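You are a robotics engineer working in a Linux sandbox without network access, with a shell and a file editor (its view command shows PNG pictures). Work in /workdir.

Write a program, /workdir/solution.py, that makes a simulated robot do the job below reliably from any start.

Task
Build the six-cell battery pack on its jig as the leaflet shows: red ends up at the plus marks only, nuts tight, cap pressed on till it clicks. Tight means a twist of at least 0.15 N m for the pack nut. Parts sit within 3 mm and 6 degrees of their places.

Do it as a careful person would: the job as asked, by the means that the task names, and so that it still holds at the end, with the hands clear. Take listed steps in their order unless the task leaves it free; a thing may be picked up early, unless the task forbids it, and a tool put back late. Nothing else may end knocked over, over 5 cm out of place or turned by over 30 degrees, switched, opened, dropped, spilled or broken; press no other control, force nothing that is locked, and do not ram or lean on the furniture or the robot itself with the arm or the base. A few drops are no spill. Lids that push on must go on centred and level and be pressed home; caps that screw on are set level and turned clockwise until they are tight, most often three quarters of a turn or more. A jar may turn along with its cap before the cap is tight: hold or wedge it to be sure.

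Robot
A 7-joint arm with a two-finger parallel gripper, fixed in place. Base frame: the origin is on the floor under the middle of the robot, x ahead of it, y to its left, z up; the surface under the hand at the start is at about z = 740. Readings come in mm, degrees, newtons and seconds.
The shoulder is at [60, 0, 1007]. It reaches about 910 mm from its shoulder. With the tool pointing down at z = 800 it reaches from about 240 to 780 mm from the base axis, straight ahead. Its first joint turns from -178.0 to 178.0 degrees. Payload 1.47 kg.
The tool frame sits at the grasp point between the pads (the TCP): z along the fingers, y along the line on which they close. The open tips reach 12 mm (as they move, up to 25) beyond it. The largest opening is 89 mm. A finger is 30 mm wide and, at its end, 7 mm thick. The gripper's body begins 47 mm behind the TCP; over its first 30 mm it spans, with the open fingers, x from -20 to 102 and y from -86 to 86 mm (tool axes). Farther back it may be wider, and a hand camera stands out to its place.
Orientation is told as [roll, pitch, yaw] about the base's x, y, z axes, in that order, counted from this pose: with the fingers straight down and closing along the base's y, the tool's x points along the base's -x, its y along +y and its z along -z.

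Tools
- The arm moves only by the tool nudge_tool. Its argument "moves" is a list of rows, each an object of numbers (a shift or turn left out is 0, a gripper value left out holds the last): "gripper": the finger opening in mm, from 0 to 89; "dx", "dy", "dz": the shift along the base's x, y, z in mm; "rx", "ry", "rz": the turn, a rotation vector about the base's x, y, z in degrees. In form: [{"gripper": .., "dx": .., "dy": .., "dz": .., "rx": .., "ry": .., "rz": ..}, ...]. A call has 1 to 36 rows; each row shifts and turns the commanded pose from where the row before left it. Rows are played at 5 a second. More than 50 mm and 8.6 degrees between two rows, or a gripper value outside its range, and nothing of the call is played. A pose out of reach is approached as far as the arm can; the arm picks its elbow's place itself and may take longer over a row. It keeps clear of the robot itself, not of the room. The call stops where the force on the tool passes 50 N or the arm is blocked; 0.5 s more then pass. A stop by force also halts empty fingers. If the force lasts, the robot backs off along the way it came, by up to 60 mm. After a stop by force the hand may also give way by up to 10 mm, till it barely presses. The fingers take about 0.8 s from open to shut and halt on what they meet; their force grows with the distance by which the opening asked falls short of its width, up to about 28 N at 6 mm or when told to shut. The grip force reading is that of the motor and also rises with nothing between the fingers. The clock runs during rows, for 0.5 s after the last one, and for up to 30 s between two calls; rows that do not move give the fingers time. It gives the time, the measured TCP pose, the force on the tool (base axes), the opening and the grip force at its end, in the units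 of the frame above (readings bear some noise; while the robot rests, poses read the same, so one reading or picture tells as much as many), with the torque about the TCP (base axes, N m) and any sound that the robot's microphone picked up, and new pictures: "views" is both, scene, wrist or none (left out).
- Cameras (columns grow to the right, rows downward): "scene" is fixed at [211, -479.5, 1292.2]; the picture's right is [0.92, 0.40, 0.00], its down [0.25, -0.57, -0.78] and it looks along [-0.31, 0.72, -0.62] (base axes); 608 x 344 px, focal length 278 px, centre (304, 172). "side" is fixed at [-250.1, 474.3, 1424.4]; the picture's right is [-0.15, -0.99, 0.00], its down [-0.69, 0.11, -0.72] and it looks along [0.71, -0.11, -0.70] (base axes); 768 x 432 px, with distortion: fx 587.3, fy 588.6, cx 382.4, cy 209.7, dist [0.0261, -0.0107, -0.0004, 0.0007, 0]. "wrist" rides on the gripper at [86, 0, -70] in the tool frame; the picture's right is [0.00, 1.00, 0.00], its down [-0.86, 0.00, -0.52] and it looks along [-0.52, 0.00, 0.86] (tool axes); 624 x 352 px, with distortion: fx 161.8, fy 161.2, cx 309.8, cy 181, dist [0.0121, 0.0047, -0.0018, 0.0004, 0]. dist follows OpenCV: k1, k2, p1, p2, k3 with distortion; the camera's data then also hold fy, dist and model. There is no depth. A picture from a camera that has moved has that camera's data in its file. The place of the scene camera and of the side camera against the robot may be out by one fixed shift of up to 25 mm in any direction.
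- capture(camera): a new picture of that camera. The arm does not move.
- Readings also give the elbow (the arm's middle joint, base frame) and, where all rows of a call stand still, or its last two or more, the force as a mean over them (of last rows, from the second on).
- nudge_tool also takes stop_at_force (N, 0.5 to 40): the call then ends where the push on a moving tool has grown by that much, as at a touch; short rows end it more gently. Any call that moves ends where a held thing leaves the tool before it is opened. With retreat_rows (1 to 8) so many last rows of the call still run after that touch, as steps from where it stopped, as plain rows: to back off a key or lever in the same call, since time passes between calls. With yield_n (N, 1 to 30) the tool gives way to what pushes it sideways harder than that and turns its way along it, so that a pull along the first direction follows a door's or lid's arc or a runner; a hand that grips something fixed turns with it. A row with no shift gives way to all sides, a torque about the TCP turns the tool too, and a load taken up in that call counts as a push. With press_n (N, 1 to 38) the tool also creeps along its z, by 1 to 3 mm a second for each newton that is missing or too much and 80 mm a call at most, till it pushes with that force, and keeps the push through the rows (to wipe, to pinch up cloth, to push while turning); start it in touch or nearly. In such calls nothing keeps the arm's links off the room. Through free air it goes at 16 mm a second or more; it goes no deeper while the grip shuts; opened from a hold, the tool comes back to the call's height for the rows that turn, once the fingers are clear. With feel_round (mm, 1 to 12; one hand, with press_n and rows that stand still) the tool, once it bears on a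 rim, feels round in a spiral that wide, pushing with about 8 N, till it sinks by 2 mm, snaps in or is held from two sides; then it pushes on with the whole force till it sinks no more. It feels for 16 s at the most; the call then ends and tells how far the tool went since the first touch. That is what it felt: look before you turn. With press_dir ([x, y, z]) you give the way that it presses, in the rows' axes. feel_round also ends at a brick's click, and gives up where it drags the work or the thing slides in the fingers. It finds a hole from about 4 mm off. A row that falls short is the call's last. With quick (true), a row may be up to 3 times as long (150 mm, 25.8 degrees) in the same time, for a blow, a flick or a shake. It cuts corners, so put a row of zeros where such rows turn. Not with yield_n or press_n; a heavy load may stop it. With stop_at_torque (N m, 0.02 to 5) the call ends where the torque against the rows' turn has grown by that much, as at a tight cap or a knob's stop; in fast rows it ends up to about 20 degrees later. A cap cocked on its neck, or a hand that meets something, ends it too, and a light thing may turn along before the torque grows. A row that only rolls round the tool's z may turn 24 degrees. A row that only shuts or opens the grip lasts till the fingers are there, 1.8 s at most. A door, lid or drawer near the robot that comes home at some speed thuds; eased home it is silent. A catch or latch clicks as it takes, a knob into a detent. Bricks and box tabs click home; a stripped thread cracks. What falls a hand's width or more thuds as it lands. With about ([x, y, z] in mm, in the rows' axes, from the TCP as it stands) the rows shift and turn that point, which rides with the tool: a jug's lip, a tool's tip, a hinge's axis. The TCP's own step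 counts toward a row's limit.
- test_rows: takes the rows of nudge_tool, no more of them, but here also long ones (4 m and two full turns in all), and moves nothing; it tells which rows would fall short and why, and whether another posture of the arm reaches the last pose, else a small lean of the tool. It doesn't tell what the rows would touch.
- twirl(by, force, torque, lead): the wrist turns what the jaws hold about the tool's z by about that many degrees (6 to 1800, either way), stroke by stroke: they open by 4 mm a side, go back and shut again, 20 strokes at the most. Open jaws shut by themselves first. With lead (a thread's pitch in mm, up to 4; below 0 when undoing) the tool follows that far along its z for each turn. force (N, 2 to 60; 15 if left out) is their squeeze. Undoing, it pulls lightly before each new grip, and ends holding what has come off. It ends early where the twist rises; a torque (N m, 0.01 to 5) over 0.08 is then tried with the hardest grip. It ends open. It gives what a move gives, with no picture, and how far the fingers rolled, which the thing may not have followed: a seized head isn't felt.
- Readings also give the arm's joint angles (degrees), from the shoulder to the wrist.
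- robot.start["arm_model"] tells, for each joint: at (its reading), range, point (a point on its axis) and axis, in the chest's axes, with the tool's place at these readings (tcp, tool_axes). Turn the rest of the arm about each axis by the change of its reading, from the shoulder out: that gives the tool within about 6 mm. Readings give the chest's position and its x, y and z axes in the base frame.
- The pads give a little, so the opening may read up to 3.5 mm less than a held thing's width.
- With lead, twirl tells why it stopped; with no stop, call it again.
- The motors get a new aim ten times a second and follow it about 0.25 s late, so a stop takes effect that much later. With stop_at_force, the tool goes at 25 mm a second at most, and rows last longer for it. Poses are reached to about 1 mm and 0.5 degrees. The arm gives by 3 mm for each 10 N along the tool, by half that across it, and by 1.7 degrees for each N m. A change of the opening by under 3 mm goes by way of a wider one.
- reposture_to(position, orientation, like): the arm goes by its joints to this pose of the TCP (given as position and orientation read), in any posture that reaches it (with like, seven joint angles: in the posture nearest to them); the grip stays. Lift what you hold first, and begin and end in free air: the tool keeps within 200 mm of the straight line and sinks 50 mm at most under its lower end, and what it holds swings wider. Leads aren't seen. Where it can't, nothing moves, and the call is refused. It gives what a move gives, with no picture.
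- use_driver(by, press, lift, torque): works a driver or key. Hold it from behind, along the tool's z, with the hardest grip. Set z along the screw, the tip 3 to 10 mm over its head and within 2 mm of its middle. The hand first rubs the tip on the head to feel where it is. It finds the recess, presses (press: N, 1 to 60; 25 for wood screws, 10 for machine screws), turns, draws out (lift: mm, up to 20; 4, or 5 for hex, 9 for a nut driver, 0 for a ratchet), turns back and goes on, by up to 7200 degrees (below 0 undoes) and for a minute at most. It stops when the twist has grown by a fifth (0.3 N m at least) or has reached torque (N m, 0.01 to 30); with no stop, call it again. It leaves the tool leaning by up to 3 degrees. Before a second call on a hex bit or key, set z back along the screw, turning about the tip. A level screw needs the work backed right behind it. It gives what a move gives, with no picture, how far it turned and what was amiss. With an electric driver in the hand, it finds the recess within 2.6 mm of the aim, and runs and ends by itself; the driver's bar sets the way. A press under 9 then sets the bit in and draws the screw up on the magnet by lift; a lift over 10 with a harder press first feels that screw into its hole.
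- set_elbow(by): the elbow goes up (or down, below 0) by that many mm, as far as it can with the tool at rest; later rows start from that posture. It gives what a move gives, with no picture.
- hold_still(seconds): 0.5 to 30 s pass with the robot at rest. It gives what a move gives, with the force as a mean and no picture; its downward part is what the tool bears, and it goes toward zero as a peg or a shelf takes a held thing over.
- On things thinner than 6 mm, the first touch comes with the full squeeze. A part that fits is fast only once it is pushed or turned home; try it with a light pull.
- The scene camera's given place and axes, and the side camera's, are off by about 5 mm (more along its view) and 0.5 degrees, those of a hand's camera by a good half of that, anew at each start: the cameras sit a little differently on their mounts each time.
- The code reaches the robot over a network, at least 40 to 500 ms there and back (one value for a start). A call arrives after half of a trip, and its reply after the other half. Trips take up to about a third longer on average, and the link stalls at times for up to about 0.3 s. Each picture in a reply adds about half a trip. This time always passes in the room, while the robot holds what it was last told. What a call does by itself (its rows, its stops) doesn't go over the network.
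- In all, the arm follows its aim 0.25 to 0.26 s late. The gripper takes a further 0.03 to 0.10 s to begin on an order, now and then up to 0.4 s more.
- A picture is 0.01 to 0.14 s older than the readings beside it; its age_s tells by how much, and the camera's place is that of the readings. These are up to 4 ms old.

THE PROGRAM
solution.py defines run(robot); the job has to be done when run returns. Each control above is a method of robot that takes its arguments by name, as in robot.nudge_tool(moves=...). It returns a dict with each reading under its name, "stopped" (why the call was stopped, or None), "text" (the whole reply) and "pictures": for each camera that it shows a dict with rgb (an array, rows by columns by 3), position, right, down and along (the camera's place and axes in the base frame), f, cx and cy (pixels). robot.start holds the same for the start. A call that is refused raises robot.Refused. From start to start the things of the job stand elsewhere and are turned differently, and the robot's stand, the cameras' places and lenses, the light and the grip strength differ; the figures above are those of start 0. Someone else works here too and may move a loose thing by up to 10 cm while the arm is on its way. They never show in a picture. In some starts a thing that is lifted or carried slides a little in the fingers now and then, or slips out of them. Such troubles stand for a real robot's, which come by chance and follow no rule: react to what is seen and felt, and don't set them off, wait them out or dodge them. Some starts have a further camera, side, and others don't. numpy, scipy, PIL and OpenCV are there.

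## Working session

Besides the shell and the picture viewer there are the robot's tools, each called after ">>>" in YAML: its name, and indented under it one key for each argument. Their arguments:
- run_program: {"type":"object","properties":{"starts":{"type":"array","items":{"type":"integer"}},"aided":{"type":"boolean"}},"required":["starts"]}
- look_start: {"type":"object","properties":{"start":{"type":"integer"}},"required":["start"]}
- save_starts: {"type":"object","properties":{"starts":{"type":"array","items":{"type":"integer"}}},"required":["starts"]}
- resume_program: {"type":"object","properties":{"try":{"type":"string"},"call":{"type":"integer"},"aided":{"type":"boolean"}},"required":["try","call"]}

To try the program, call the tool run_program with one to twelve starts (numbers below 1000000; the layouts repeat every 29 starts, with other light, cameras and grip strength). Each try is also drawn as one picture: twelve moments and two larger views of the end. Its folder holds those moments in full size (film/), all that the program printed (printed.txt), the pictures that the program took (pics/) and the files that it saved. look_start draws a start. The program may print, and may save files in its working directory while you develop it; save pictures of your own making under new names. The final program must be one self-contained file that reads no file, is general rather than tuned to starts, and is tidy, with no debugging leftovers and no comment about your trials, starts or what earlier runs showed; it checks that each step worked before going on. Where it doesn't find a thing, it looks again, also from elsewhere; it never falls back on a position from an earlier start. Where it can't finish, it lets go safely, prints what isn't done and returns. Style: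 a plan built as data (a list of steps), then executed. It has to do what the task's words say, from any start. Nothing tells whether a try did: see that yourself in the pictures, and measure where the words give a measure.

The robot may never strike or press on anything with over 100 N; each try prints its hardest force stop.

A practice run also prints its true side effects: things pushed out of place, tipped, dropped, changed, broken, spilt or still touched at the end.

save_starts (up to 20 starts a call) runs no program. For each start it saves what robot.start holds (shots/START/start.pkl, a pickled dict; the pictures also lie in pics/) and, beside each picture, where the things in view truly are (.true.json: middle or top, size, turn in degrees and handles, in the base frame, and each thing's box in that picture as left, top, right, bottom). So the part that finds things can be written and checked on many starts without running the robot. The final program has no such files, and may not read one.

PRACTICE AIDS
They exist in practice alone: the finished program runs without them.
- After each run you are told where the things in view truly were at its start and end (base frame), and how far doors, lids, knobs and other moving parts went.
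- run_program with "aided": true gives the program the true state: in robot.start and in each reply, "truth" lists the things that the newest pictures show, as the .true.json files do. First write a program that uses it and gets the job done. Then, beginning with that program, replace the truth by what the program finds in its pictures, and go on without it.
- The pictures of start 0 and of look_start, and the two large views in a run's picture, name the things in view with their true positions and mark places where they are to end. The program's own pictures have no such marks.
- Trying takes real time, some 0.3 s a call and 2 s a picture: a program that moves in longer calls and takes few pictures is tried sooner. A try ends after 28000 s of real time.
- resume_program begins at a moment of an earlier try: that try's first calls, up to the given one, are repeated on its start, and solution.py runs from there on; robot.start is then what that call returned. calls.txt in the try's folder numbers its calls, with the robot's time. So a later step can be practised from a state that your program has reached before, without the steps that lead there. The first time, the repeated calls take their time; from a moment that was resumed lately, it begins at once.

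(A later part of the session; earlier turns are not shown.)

View /workdir/w/a.png

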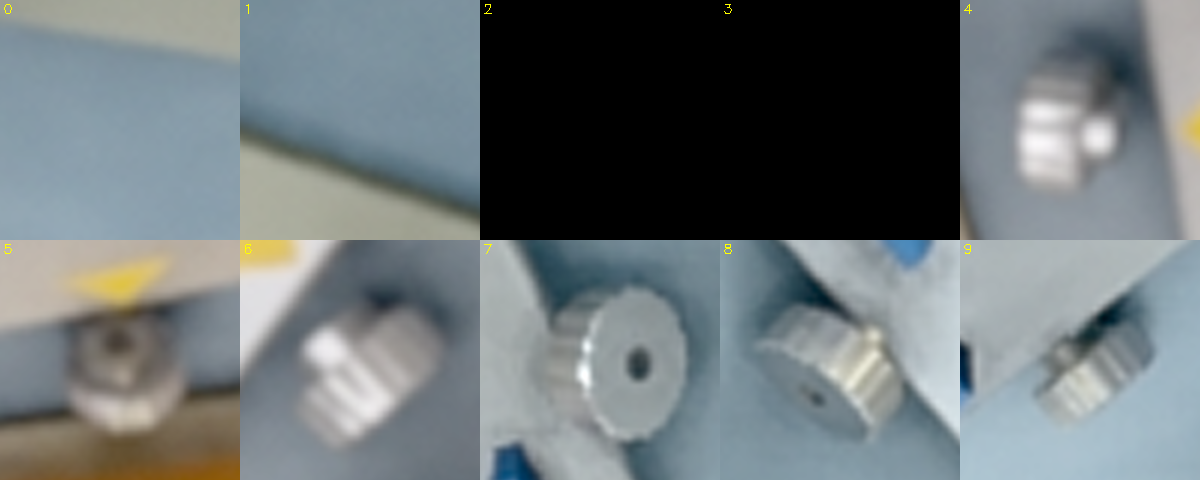

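```bash
cd /workdir && wc -l src/*.py && cat src/a_geom.py src/b_shapes.py
```

```text
  167 src/a_geom.py
  371 src/b_shapes.py
  277 src/c_photo.py
  158 src/c_search.py
  182 src/d_arm.py
   69 src/e_bench.py
  133 src/f_mover.py
  206 src/g_scout.py
 1563 total
import itertools
from collections import namedtuple

import cv2
import numpy as np
from scipy import ndimage
from scipy.spatial import ConvexHull
from scipy.spatial.transform import Rotation

X, Y, Z = np.eye(3)
TABLE = 740.0


# ---------------------------------------------------------------- geometry

def unit(v):
    v = np.asarray(v, float)
    return v / np.maximum(np.linalg.norm(v, axis=-1, keepdims=True), 1e-9)


def spin(axis, degrees):
    return cv2.Rodrigues(unit(axis) * np.radians(degrees))[0]


def rotvec(R):
    """The rotation vector of R, in degrees."""
    return Rotation.from_matrix(R).as_rotvec(degrees=True)


def pose(p=(0, 0, 0), R=None):
    T = np.eye(4)
    T[:3, 3] = p
    if R is not None:
        T[:3, :3] = R
    return T


def inverse(T):
    return pose(-T[:3, :3].T @ T[:3, 3], T[:3, :3].T)


def apply(T, points):
    return np.asarray(points, float) @ T[:3, :3].T + T[:3, 3]


def shifted(T, by):
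    return pose(T[:3, 3] + by, T[:3, :3])


def twisted(T, twist):
    """T shifted by twist[:3] and turned about its own origin by twist[3:] (radians)."""
    return pose(T[:3, 3] + twist[:3], cv2.Rodrigues(np.array(twist[3:], float))[0] @ T[:3, :3])


def gap(A, B):
    """Distance (mm) and angle (degrees) between two poses."""
    cosine = (np.trace(A[:3, :3].T @ B[:3, :3]) - 1) / 2
    return np.linalg.norm(A[:3, 3] - B[:3, 3]), np.degrees(np.arccos(np.clip(cosine, -1, 1)))


def blend(A, B, share):
    return twisted(A, share * np.r_[B[:3, 3] - A[:3, 3], np.radians(rotvec(B[:3, :3] @ A[:3, :3].T))])


def angle(a, b):
    return np.degrees(np.arccos(np.clip(unit(a) @ unit(b), -1, 1)))


def swing(a, b):
    """The least rotation that takes direction a to direction b."""
    axis = np.cross(a, b)
    if np.linalg.norm(axis) < 1e-9:
        axis = np.cross(a, X if abs(unit(a)[0]) < 0.9 else Y)
    return spin(axis, angle(a, b))


def heading(v):
    return np.degrees(np.arctan2(v[1], v[0]))


def wrap(degrees):
    return (degrees + 180) % 360 - 180


def level(p, yaw=0.0):
    return pose(p, spin(Z, yaw))


def tilt_of(T):
    return angle(T[:3, 2], Z)


class Solids:
    """Boxes and cylinders (round about their own z), for lines of sight and clearances."""

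    def __init__(self, items=()):
        self.items = list(items)
        self.frames = np.array([item[0] for item in self.items]).reshape(-1, 4, 4)
        self.half = np.array([item[1] for item in self.items], float).reshape(-1, 3)
        self.round = np.array([item[2] for item in self.items], bool)

    def __add__(self, other):
        return Solids(self.items + other.items)

    def at(self, T):
        return Solids((T @ frame, half, is_round) for frame, half, is_round in self.items)

    def bounds(self, T=np.eye(4)):
        """The lowest and the highest corner of a box round them all, when carried by T."""
        frames = T @ self.frames
        reach = (np.abs(frames[:, :3, :3]) @ self.half[..., None])[..., 0]
        return (frames[:, :3, 3] - reach).min(0), (frames[:, :3, 3] + reach).max(0)

    def local(self, points):
        return (points[None] - self.frames[:, None, :3, 3]) @ self.frames[:, :3, :3]

    def distances(self, points):
        """Signed distances, solids by points."""
        q = self.local(points)
        d = np.abs(q) - self.half[:, None]
        r = self.round
        d[r, :, 0] = np.hypot(q[r, :, 0], q[r, :, 1]) - self.half[r, :1]
        d[r, :, 1] = -1e3
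        return np.sqrt((np.maximum(d, 0) ** 2).sum(2)) + np.minimum(d.max(2), 0)

    def clearance(self, points):
        return self.distances(points).min(0, initial=np.inf)

    def hide(self, eye, points, grow=-0.3):
        """Which points are hidden from the eye."""
        if not self.items:
            return np.zeros(len(points), bool)
        o = self.local(eye[None])
        d = self.local(points) - o
        d[np.abs(d) < 1e-9] = 1e-9
        half = np.maximum(self.half + grow, 0.01)[:, None]
        t0, t1 = (-half - o) / d, (half - o) / d
        enter, leave = np.minimum(t0, t1).max(2), np.maximum(t0, t1).min(2)
        r = self.round
        a = (d[r, :, :2] ** 2).sum(2)
        b = (d[r, :, :2] * o[r, :, :2]).sum(2)
        c = (o[r, :, :2] ** 2).sum(2) - half[r, :, 0] ** 2
        root = np.sqrt(np.maximum(b * b - a * c, 0))
        enter[r] = np.maximum(enter[r], (-b - root) / a)
        leave[r] = np.minimum(leave[r], (-b + root) / a)
        return ((enter < leave) & (enter < 1) & (leave > 0)).any(0)

    def skin(self, step):
        """Points spread over the surfaces."""
        points = []
        for frame, half, is_round in self.items:
            axes = [np.linspace(-1, 1, int(np.ceil(2 * h / step)) + 1) for h in half]
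            q = np.stack(np.meshgrid(*axes), -1).reshape(-1, 3)
            q = q[np.abs(q).max(1) > 0.999]
            if is_round:
                q[:, :2] = unit(q[:, :2]) * np.abs(q[:, :2]).max(1, keepdims=True)
            points.append(apply(frame, q * half))
        return np.concatenate(points)


def block(xs, ys, zs):
    bounds = np.array([xs, ys, zs], float)
    return pose(bounds.mean(1)), np.abs(bounds[:, 1] - bounds[:, 0]) / 2, False


def drum(x, y, radius, zs):
    return pose((x, y, np.mean(zs))), (radius, radius, abs(zs[1] - zs[0]) / 2), True


# ---------------------------------------------------------------- the parts

COLOURS = ("red", "orange", "yellow", "green", "blue", "black", "metal", "card", "bench", "any", "dot")


class Shape:
    """What a part looks like: solids, sampled edges and coloured spots, in its own frame."""

    def __init__(self, name, step, twins=(0,), ups=(Z,), slack=2.0):
        """twins: turns about z that look alike; ups: its axes that may point up at rest, to within slack degrees."""
        self.name, self.step = name, step
        self.twins, self.ups, self.slack = [level((0, 0, 0), yaw) for yaw in twins], np.array(ups), slack
        self.round = len(twins) > 2
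        self.parts, self.rods = [], []
        self.edge_rows, self.spot_rows = [], []
        self.probes, self.stances, self.grips = [], [], []

    def edge(self, p, tangent, inward, normal, colour, weight):
        """One point of a face's rim; inward points over the face."""
        self.edge_rows.append(np.r_[p, tangent, inward, normal, COLOURS.index(colour), weight])

    def spot(self, p, normal, colour):
        self.spot_rows.append(np.r_[p, normal, COLOURS.index(colour)])

    def probe(self, colours, weight, points):
        """Points that show one of the colours from all sides or, with a weight below 0, that don't."""
        self.probes += [(colour, weight, np.array(points, float)) for colour in colours.split()]

    def grip(self, point, yaw, width, bites, cost=0.0):
        """Fingers may close on the point along this heading, with their tips past it by one of the bites."""
        for twin in self.twins[:12] if self.round else [np.eye(4)]:
            self.grips.append((np.array(point, float), twin[:3, :3] @ spin(Z, yaw) @ X, width, bites, cost))

    def stance(self, rolls, span=360, step=15, heights=(0, 7), axis=X):
        """Ways to lie, one family for each roll about the axis: facing any way, on something of these heights."""
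        skin = Solids(self.parts).skin(8.0)
        for roll in rolls:
            family = []
            for yaw, height in grid(range(0, span, step), heights):
                R = spin(Z, yaw) @ spin(axis, roll)
                low, high = (skin @ R.T).min(0), (skin @ R.T).max(0)
                family.append(pose((*-(low + high)[:2] / 2, height - low[2]), R))
            self.stances.append(family)

    def polygon(self, corners, normal, colour, weight=1.0, sides=None):
        corners = np.array(corners, float)
        for i in range(len(corners)) if sides is None else sides:
            a, b = corners[i - 1], corners[i]
            tangent = unit(b - a)
            inward = np.cross(normal, tangent)
            inward *= np.sign(inward @ (corners.mean(0) - a))
            n = max(1, round(np.linalg.norm(b - a) / self.step))
            for t in (np.arange(n) + 0.8) / (n + 0.6):
                self.edge(a + t * (b - a), tangent, inward, normal, colour, weight)

    def patch(self, xs, ys, z, colour, weight=1.0):
        corners = [(xs[0], ys[0], z), (xs[1], ys[0], z), (xs[1], ys[1], z), (xs[0], ys[1], z)]
        self.polygon(corners, Z, colour, weight)

    def circle(self, x, y, z, radius, colour, weight=1.0, hole=False, up=1):
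        n = max(10, round(2 * np.pi * radius / self.step))
        for a in np.arange(n) * 2 * np.pi / n:
            out = np.array([np.cos(a), np.sin(a), 0])
            self.edge(np.array([x, y, z]) + radius * out, np.cross(Z, out), out if hole else -out, up * Z, colour, weight)

    def box(self, xs, ys, zs, colour, weight=1.0, foot=0.0):
        """A block with the rim of its top; foot is the weight of its other edges."""
        self.parts.append(block(xs, ys, zs))
        self.patch(xs, ys, zs[1], colour, weight)
        ring = [(xs[0], ys[0]), (xs[1], ys[0]), (xs[1], ys[1]), (xs[0], ys[1])]
        for a, b, normal in zip(ring, ring[1:] + ring[:1], (-Y, X, Y, -X)):
            if foot:
                face = [(*a, zs[1]), (*a, zs[0]), (*b, zs[0]), (*b, zs[1])]
                self.polygon(face, normal, colour, foot, sides=(1, 2, 3))

    def guide(self, out, inner, outer, span):
        """One of the jig's blue guides, chamfered on its inner side."""
        along = np.abs(np.cross(Z, out))
        section = [(inner, JIG_TOP), (inner, 16.5), (inner + 2.0, 20.0), (outer, 20.0), (outer, JIG_TOP)]
        ends = [np.array([out * d + along * s + Z * z for d, z in section]) for s in sorted(span)]
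        self.parts.append(block(*zip(np.min(ends, (0, 1)), np.max(ends, (0, 1)) - Z)))
        self.polygon(ends[0], -along, "blue", sides=(1, 4))
        self.polygon(ends[1], along, "blue", sides=(1, 4))
        for i, normal, sides in ((0, -out, (0, 1, 3)), (1, unit(Z - 1.7 * out), (1, 3)), (2, Z, (1, 2, 3)), (3, out, (1, 2, 3))):
            self.polygon([ends[0][i], ends[0][i + 1], ends[1][i + 1], ends[1][i]], normal, "blue", sides=sides)
        for t in (0.3, 0.7):
            self.spot(t * ends[0][2] + (1 - t) * ends[1][2], Z, "blue")

    def rod(self, x, y, radius, zs, colour, weight=1.0):
        """A cylinder, seen by its outline."""
        self.parts.append(drum(x, y, radius, zs))
        n = max(2, round((zs[1] - zs[0]) / self.step))
        for t in (np.arange(n) + 0.5) / n:
            self.rods.append((x, y, zs[0] + t * (zs[1] - zs[0]), radius, COLOURS.index(colour), weight))

    def done(self):
        self.solids = Solids(self.parts)
        self.skin = self.solids.skin(5.0)
        self.edges = np.array(self.edge_rows)
        self.spots = np.array(self.spot_rows)
        self.rods = np.array(self.rods).reshape(-1, 6)
        self.middle = (self.skin.min(0) + self.skin.max(0)) / 2
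        self.radius = np.linalg.norm(self.skin - self.middle, axis=1).max()
        self.extent = np.ptp(self.skin, axis=0)
        self.corners = self.skin[ConvexHull(self.skin).vertices]
        self.small = self.radius < 20
        self.freedom = 1.2 / np.hypot(np.roll(self.extent, 1), np.roll(self.extent, 2))
        return self

    def outline(self, eye):
        """Edge rows that face an eye given in the part's frame."""
        sight = unit(eye - self.edges[:, :3])
        rows = [self.edges[(sight * self.edges[:, 9:12]).sum(1) > 0.12]]
        if len(self.rods):
            axis, radius = self.rods[:, :3], self.rods[:, 3:4]
            to_eye = (eye - axis) * (1, 1, 0)
            span = np.linalg.norm(to_eye, axis=1, keepdims=True)
            facing = unit(to_eye)
            cosine = np.minimum(radius / np.maximum(span, 1e-6), 1)
            seen = (span[:, 0] - radius[:, 0]) > 0.12 * np.abs(eye[2] - axis[:, 2])
            for side in (-1, 1):
                out = facing * cosine + side * np.cross(Z, facing) * np.sqrt(1 - cosine ** 2)
                rows.append(np.c_[axis + radius * out, np.tile(Z, (len(out), 1)), -out, out, self.rods[:, 4:]][seen])
        return np.concatenate(rows)


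SLOTS = (-60.0, -36.0, -12.0, 12.0, 36.0, 60.0)
POSTS = (-82.0, 82.0)
JIG_TOP, HOLDER_TOP, SLOT_FLOOR, SHOULDER, POST_TOP = 8.0, 26.2, 4.0, 62.0, 87.0
CELL_RADIUS = 10.3
BOARD_TOP, PLUG_TOP = 2.8, 16.5
NUT_RADIUS, NUT_TOP, NUT_COLLAR = 12.0, 13.0, 3.0
EITHER_WAY, ANY_WAY = (0, 180), range(0, 360, 15)


def grid(*axes):
    return list(itertools.product(*axes))


def frame_round(x, y, zs):
    """Points on a level rectangle with these half sides."""
    xs, ys = (np.linspace(-h, h, max(2, round(h / 6)) + 2)[1:-1] for h in (x, y))
    return grid(xs, (-y, y), zs), grid((-x, x), ys, zs)


def ring(radius, zs):
    return [spin(Z, a) @ (radius, 0, z) for a, z in grid(range(0, 360, 45), zs)]


def make_jig():
    s = Shape("jig", 4.0)
    s.box((-112.6, 112.6), (-34.5, 34.5), (0, JIG_TOP), "metal", 0.5)
    for end in (-1, 1):
        s.guide(end * X, 93.5, 99.5, (-12, 12))
        for side in (-1, 1):
            s.guide(side * Y, 15.5, 20.5, (71 * end, 89 * end))
    s.polygon([(-12.5, -23, JIG_TOP), (12.5, -23, JIG_TOP), (0, -33, JIG_TOP)], Z, "yellow", 1.5)
    for x, y in ((-3, -26), (3, -26), (0, -28)):
        s.spot((x, y, JIG_TOP), Z, "yellow")
    for x, y in itertools.product((-50, -25, 25, 50), (-26, 26)):
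        s.spot((x, y, JIG_TOP), Z, "metal")
    s.probe("metal", 1.0, grid(range(-60, 61, 15), (-28, -10, 10, 28), [7]) + grid((-106, 106), (-20, 0, 20), [7]))
    s.probe("blue", 1.0, grid((-96, 96), (-6, 0, 6), [14]) + grid((-84, -76, 76, 84), (-18, 18), [14]))
    s.probe("yellow", 0.3, grid((-3, 3), [-26], [JIG_TOP]))
    for points in frame_round(121, 43, [4]):
        s.probe("metal", -0.4, points)
    s.stance([0], 360, 6, [0])
    return s.done()


def make_plate(name, x, y, top):
    s = Shape(name, 5.0, EITHER_WAY)
    s.box((-x, x), (-y, y), (0, top), "card", 1.0, 0.3)
    inner = grid(np.linspace(8 - x, x - 8, 5), np.linspace(8 - y, y - 8, 5), [top])
    for point in inner:
        s.spot(point, Z, "card")
    s.probe("card", 1.0, inner)
    for points in frame_round(x + 8, y + 8, [top]):
        s.probe("card", -0.5, points)
    s.stance([0], 180, 6, [0])
    return s


def make_stand():
    s = make_plate("cell stand", 44, 70, 20)
    for x, y in grid((-26, 26), (-52, 0, 52)):
        s.circle(x, y, 20, 11.2, "any", hole=True)
    return s.done()


def make_tray():
    s = make_plate("parts tray", 105, 55, 6)
    for x, y in grid((-87, 87), (-31, 31)):
        s.box((x - 4, x + 4), (y - 11, y + 11), (6, 15), "any", 0.5)
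    s.probe("orange blue", 0.8, grid((-60, -30, 0, 30, 60), (-31, 0, 31), [12]))
    return s.done()


def make_pegboard():
    s = make_plate("nut tray", 28, 85, 6)
    s.parts += [drum(0, y, 2.0, (6, 15)) for y in (-57, 0, 57)]
    return s.done()


def make_holder():
    s = Shape("holder", 4.0, ups=(Z, Y, -Y))
    s.box((-93, 93), (-15, 15), (0, HOLDER_TOP), "black", 1.0, 0.3)
    for x in SLOTS:
        s.circle(x, 0, HOLDER_TOP, 11.6, "any", 0.5, hole=True)
        for side in (-1, 1):
            s.spot((x + 12, 11 * side, HOLDER_TOP), Z, "black")
            s.spot((x - 12, 11 * side, HOLDER_TOP), Z, "black")
            s.spot((x + 12, 15 * side, 12), side * Y, "black")
    for x in POSTS:
        s.rod(x, 0, 4.8, (HOLDER_TOP, SHOULDER), "any", 0.3)
        s.rod(x, 0, 2.5, (SHOULDER, POST_TOP), "any", 1.0)
    s.probe("black", 1.0, grid(range(-88, 89, 11), (-10, 10), (5, 21)))
    s.probe("metal", 0.15, grid(POSTS, [0], (40, 50, 60, 70)))
    for points in frame_round(99, 21, (8, 22)):
        s.probe("black", -0.4, points)
    s.stance([0, 90, -90], 180, 6, [2])
    for x in (0, -24, 24):
        s.grip((x, 0, 13), 90, 30, (3, -2), abs(x) / 8)
    return s.done()


def make_cell():
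    """Its z points to the red end; the origin is in the middle."""
    s = Shape("cell", 3.0, ANY_WAY, (Z, Y, -Z), 10.0)
    s.rod(0, 0, CELL_RADIUS, (-35, 21), "green")
    s.rod(0, 0, CELL_RADIUS, (21, 34), "red")
    s.circle(0, 0, 34, CELL_RADIUS, "red")
    s.circle(0, 0, 35, 4.0, "any", 0.5)
    s.circle(0, 0, -35, CELL_RADIUS, "any", 0.7, up=-1)
    s.circle(0, 0, -35, 8.0, "any", 0.7, up=-1)
    for a in range(0, 360, 45):
        out = spin(Z, a) @ X
        for z, colour in ((-29, "green"), (-15, "green"), (0, "green"), (14, "green"), (28, "red")):
            s.spot(out * CELL_RADIUS + z * Z, out, colour)
        s.spot(out * 7.5 + 34 * Z, Z, "red")
        s.spot(out * 4.0 - 35 * Z, -Z, "metal")
    s.probe("green", 0.6, ring(6, (-22, -10, 2, 14)))
    s.probe("green red metal", 0.5, ring(5, (-28, -14, 0, 14, 28)))
    s.probe("green red metal", -0.5, ring(16, (-28, -14, 0, 14, 28)))
    s.probe("red", 0.3, ring(7, [31]))
    s.probe("metal", 0.3, ring(4, [-35]))
    s.probe("green", -0.3, ring(5, (-43, 29)))
    s.stance([0, 180], 1, heights=(0, 5, 12))
    s.stance([90])
    for z in (-20, 20):
        s.grip((0, 0, z), 0, 21, (10, 6, 2))
    return s.done()


def make_spacer():
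    s = Shape("spacer", 4.0, EITHER_WAY, (Z, Y, -Y))
    s.box((-93, 93), (-15, 15), (0, 10), "orange", 0.7, 0.5)
    for x in SLOTS:
        s.circle(x, 0, 10, 10.9, "orange", hole=True)
        for dx, y in itertools.product((-12, 12), (-10, 10)):
            s.spot((x + dx, y, 10), Z, "orange")
    for x in POSTS:
        s.circle(x, 0, 10, 2.7, "orange", hole=True)
        for y in (-9, 9):
            s.spot((x * 1.05, y, 10), Z, "orange")
    s.probe("orange", 1.0, grid(range(-72, 73, 24), (-11, 11), [6]) + grid((-88, -78, 78, 88), (-9, 9), [6]))
    for points in frame_round(99, 21, [6]):
        s.probe("orange", -0.5, points)
    s.stance([0, 90], 180, 6, (2, 14))
    for x in (0, -24, 24):
        s.grip((x, 0, 5), 90, 30, (5, 2.5), abs(x) / 8)
    return s.done()


def make_board():
    s = Shape("board", 3.0)
    s.box((-93, 93), (-15, 15), (0, BOARD_TOP), "blue", 0.3)
    for xs, colour in (((-67, -57), "red"), ((-54, -18), "metal"), ((18, 54), "metal"), ((57, 67), "metal")):
        s.patch(xs, (-7, 7), BOARD_TOP, colour)
        for y in (-3, 0, 3):
            s.spot((np.mean(xs), y, BOARD_TOP), Z, colour)
    for x in POSTS:
        s.circle(x, 0, BOARD_TOP, 2.7, "blue", hole=True)
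        for y in (-9, 9):
            s.spot((x, y, BOARD_TOP), Z, "blue")
            s.spot((x * 0.9, y, BOARD_TOP), Z, "blue")
    s.box((-8, 8), (-4, 4), (BOARD_TOP, PLUG_TOP), "yellow", 1.0, 0.5)
    for normal in (Z, Y, -Y):
        s.spot((0, 0, 10) + normal * (0, 4, 7), normal, "yellow")
    s.probe("blue", 1.0, grid(range(-84, 85, 12), (-11, 11), [2]) + grid((-88, -74, 74, 88), (-5, 5), [2]))
    s.probe("yellow", 0.3, grid((-4, 0, 4), [0], (6, 12)))
    s.probe("red", 0.2, grid([-62], (-3, 3), [BOARD_TOP]))
    s.probe("metal", 0.2, grid((-46, -36, -26, 26, 36, 46, 62), [0], [BOARD_TOP]))
    for points in frame_round(99, 21, [2]):
        s.probe("blue", -0.4, points)
    s.stance([0, 35, -35, 140, -140], 360, 8, (2, 12))
    s.grip((0, 0, 10), 90, 8, (5, 2))
    s.grip((0, 0, 10), 0, 16, (5, 2), 4.0)
    return s.done()


def make_nut():
    s = Shape("nut", 2.0, ANY_WAY, (Z, Y, -Z), 4.0)
    s.rod(0, 0, NUT_RADIUS, (NUT_COLLAR, NUT_TOP), "any", 0.4)
    s.rod(0, 0, 6.0, (0, NUT_COLLAR), "any", 0.4)
    s.circle(0, 0, 0, 6.0, "any", 0.7, up=-1)
    s.circle(0, 0, NUT_TOP, NUT_RADIUS - 0.3, "any")
    s.circle(0, 0, NUT_TOP, 2.5, "any", 1.5, hole=True)
    s.circle(0, 0, NUT_COLLAR, NUT_RADIUS - 0.3, "any", up=-1)
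    s.circle(0, 0, 0, 2.5, "any", 1.5, hole=True, up=-1)
    for a in range(0, 360, 45):
        s.spot(spin(Z, a) @ X * 7 + NUT_TOP * Z, Z, "metal")
        s.spot(spin(Z, a) @ X * 9 + NUT_COLLAR * Z, -Z, "metal")
        s.spot(spin(Z, a) @ X * NUT_RADIUS + 9 * Z, spin(Z, a) @ X, "metal")
    s.probe("metal", 1.0, ring(7.5, [11]))
    s.probe("dot", 0.8, [(0, 0, NUT_TOP - 0.5)])
    s.probe("metal", -0.5, ring(17, [10]))
    s.probe("bench card", 0.15, ring(17, [10]))
    s.stance([0, 180], 1)
    s.stance([25, 50], step=30, heights=(0, 4))
    s.stance([90, -90], 180)
    s.grip((0, 0, 8), 0, 24, (4, 1, -2))
    return s.done()


def make_cap():
    s = Shape("cap", 2.0, EITHER_WAY, (Z, Y, -Y, X, -X, -Z), 10.0)
    s.box((-10.8, 10.8), (-6.8, 6.8), (0, 15.6), "red", 1.0, 1.0)
    s.polygon([(-8.3, -4.3, 0), (8.3, -4.3, 0), (8.3, 4.3, 0), (-8.3, 4.3, 0)], -Z, "any")
    s.polygon([(-10.8, -6.8, 0), (10.8, -6.8, 0), (10.8, 6.8, 0), (-10.8, 6.8, 0)], -Z, "red")
    for normal in (X, -X, Y, -Y, Z):
        for a in (-1, 1):
            s.spot((0, 0, 8) + (normal + 0.4 * a * (1 - np.abs(normal))) * (11, 7, 8), normal, "red")
    s.probe("red", 1.0, grid((-8, 0, 8), (-4, 4), (4, 12)))
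    for points in frame_round(15, 11, (4, 12)):
        s.probe("red", -0.5, points)
    s.stance([0, 180, 90, -90], 180)
    s.stance([90, -90], 180, axis=Y)
    s.grip((0, 0, 8), 90, 13.8, (3, 0, -3))
    s.grip((0, 0, 8), 0, 21.8, (3, 0, -3), 2.0)
    return s.done()


JIG, STAND, TRAY, PEGBOARD = make_jig(), make_stand(), make_tray(), make_pegboard()
HOLDER, CELL, SPACER, BOARD, NUT, CAP = make_holder(), make_cell(), make_spacer(), make_board(), make_nut(), make_cap()


def tip_reach(opening):
    """How far the finger tips stand beyond the TCP; they swing on 55 mm links."""
    return np.sqrt(55.0 ** 2 - (opening / 2 - 9.0) ** 2) - 29.8


def finger_solids(opening):
    y, z = opening / 2, tip_reach(opening)
    items = []
    for side in (-1, 1):
        for wide, ys, zs in ((15, (0, 8), (-10, 0)), (16, (0, 13), (-34, -10)), (16, (0, 25), (-52, -34)),
                             (14, (0, 42), (-100, -52))):
            items.append(block((-wide, wide), side * (y + np.array(ys)), z + np.array(zs)))
    return Solids(items)


PALM = Solids([block((-21, 21), (-52, 52), (-77, -47)), block((-38, 38), (-55, 55), (-150, -77))])
HOUSING = Solids([block((-26, 26), (-57, 57), (-77, -43)), block((-44, 44), (-61, 61), (-150, -72)),
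                  block((20, 109), (-22, 22), (-120, -50)), drum(0, 0, 55, (-300, -150))])


def hand_solids(opening):
    return finger_solids(opening) + HOUSING
```

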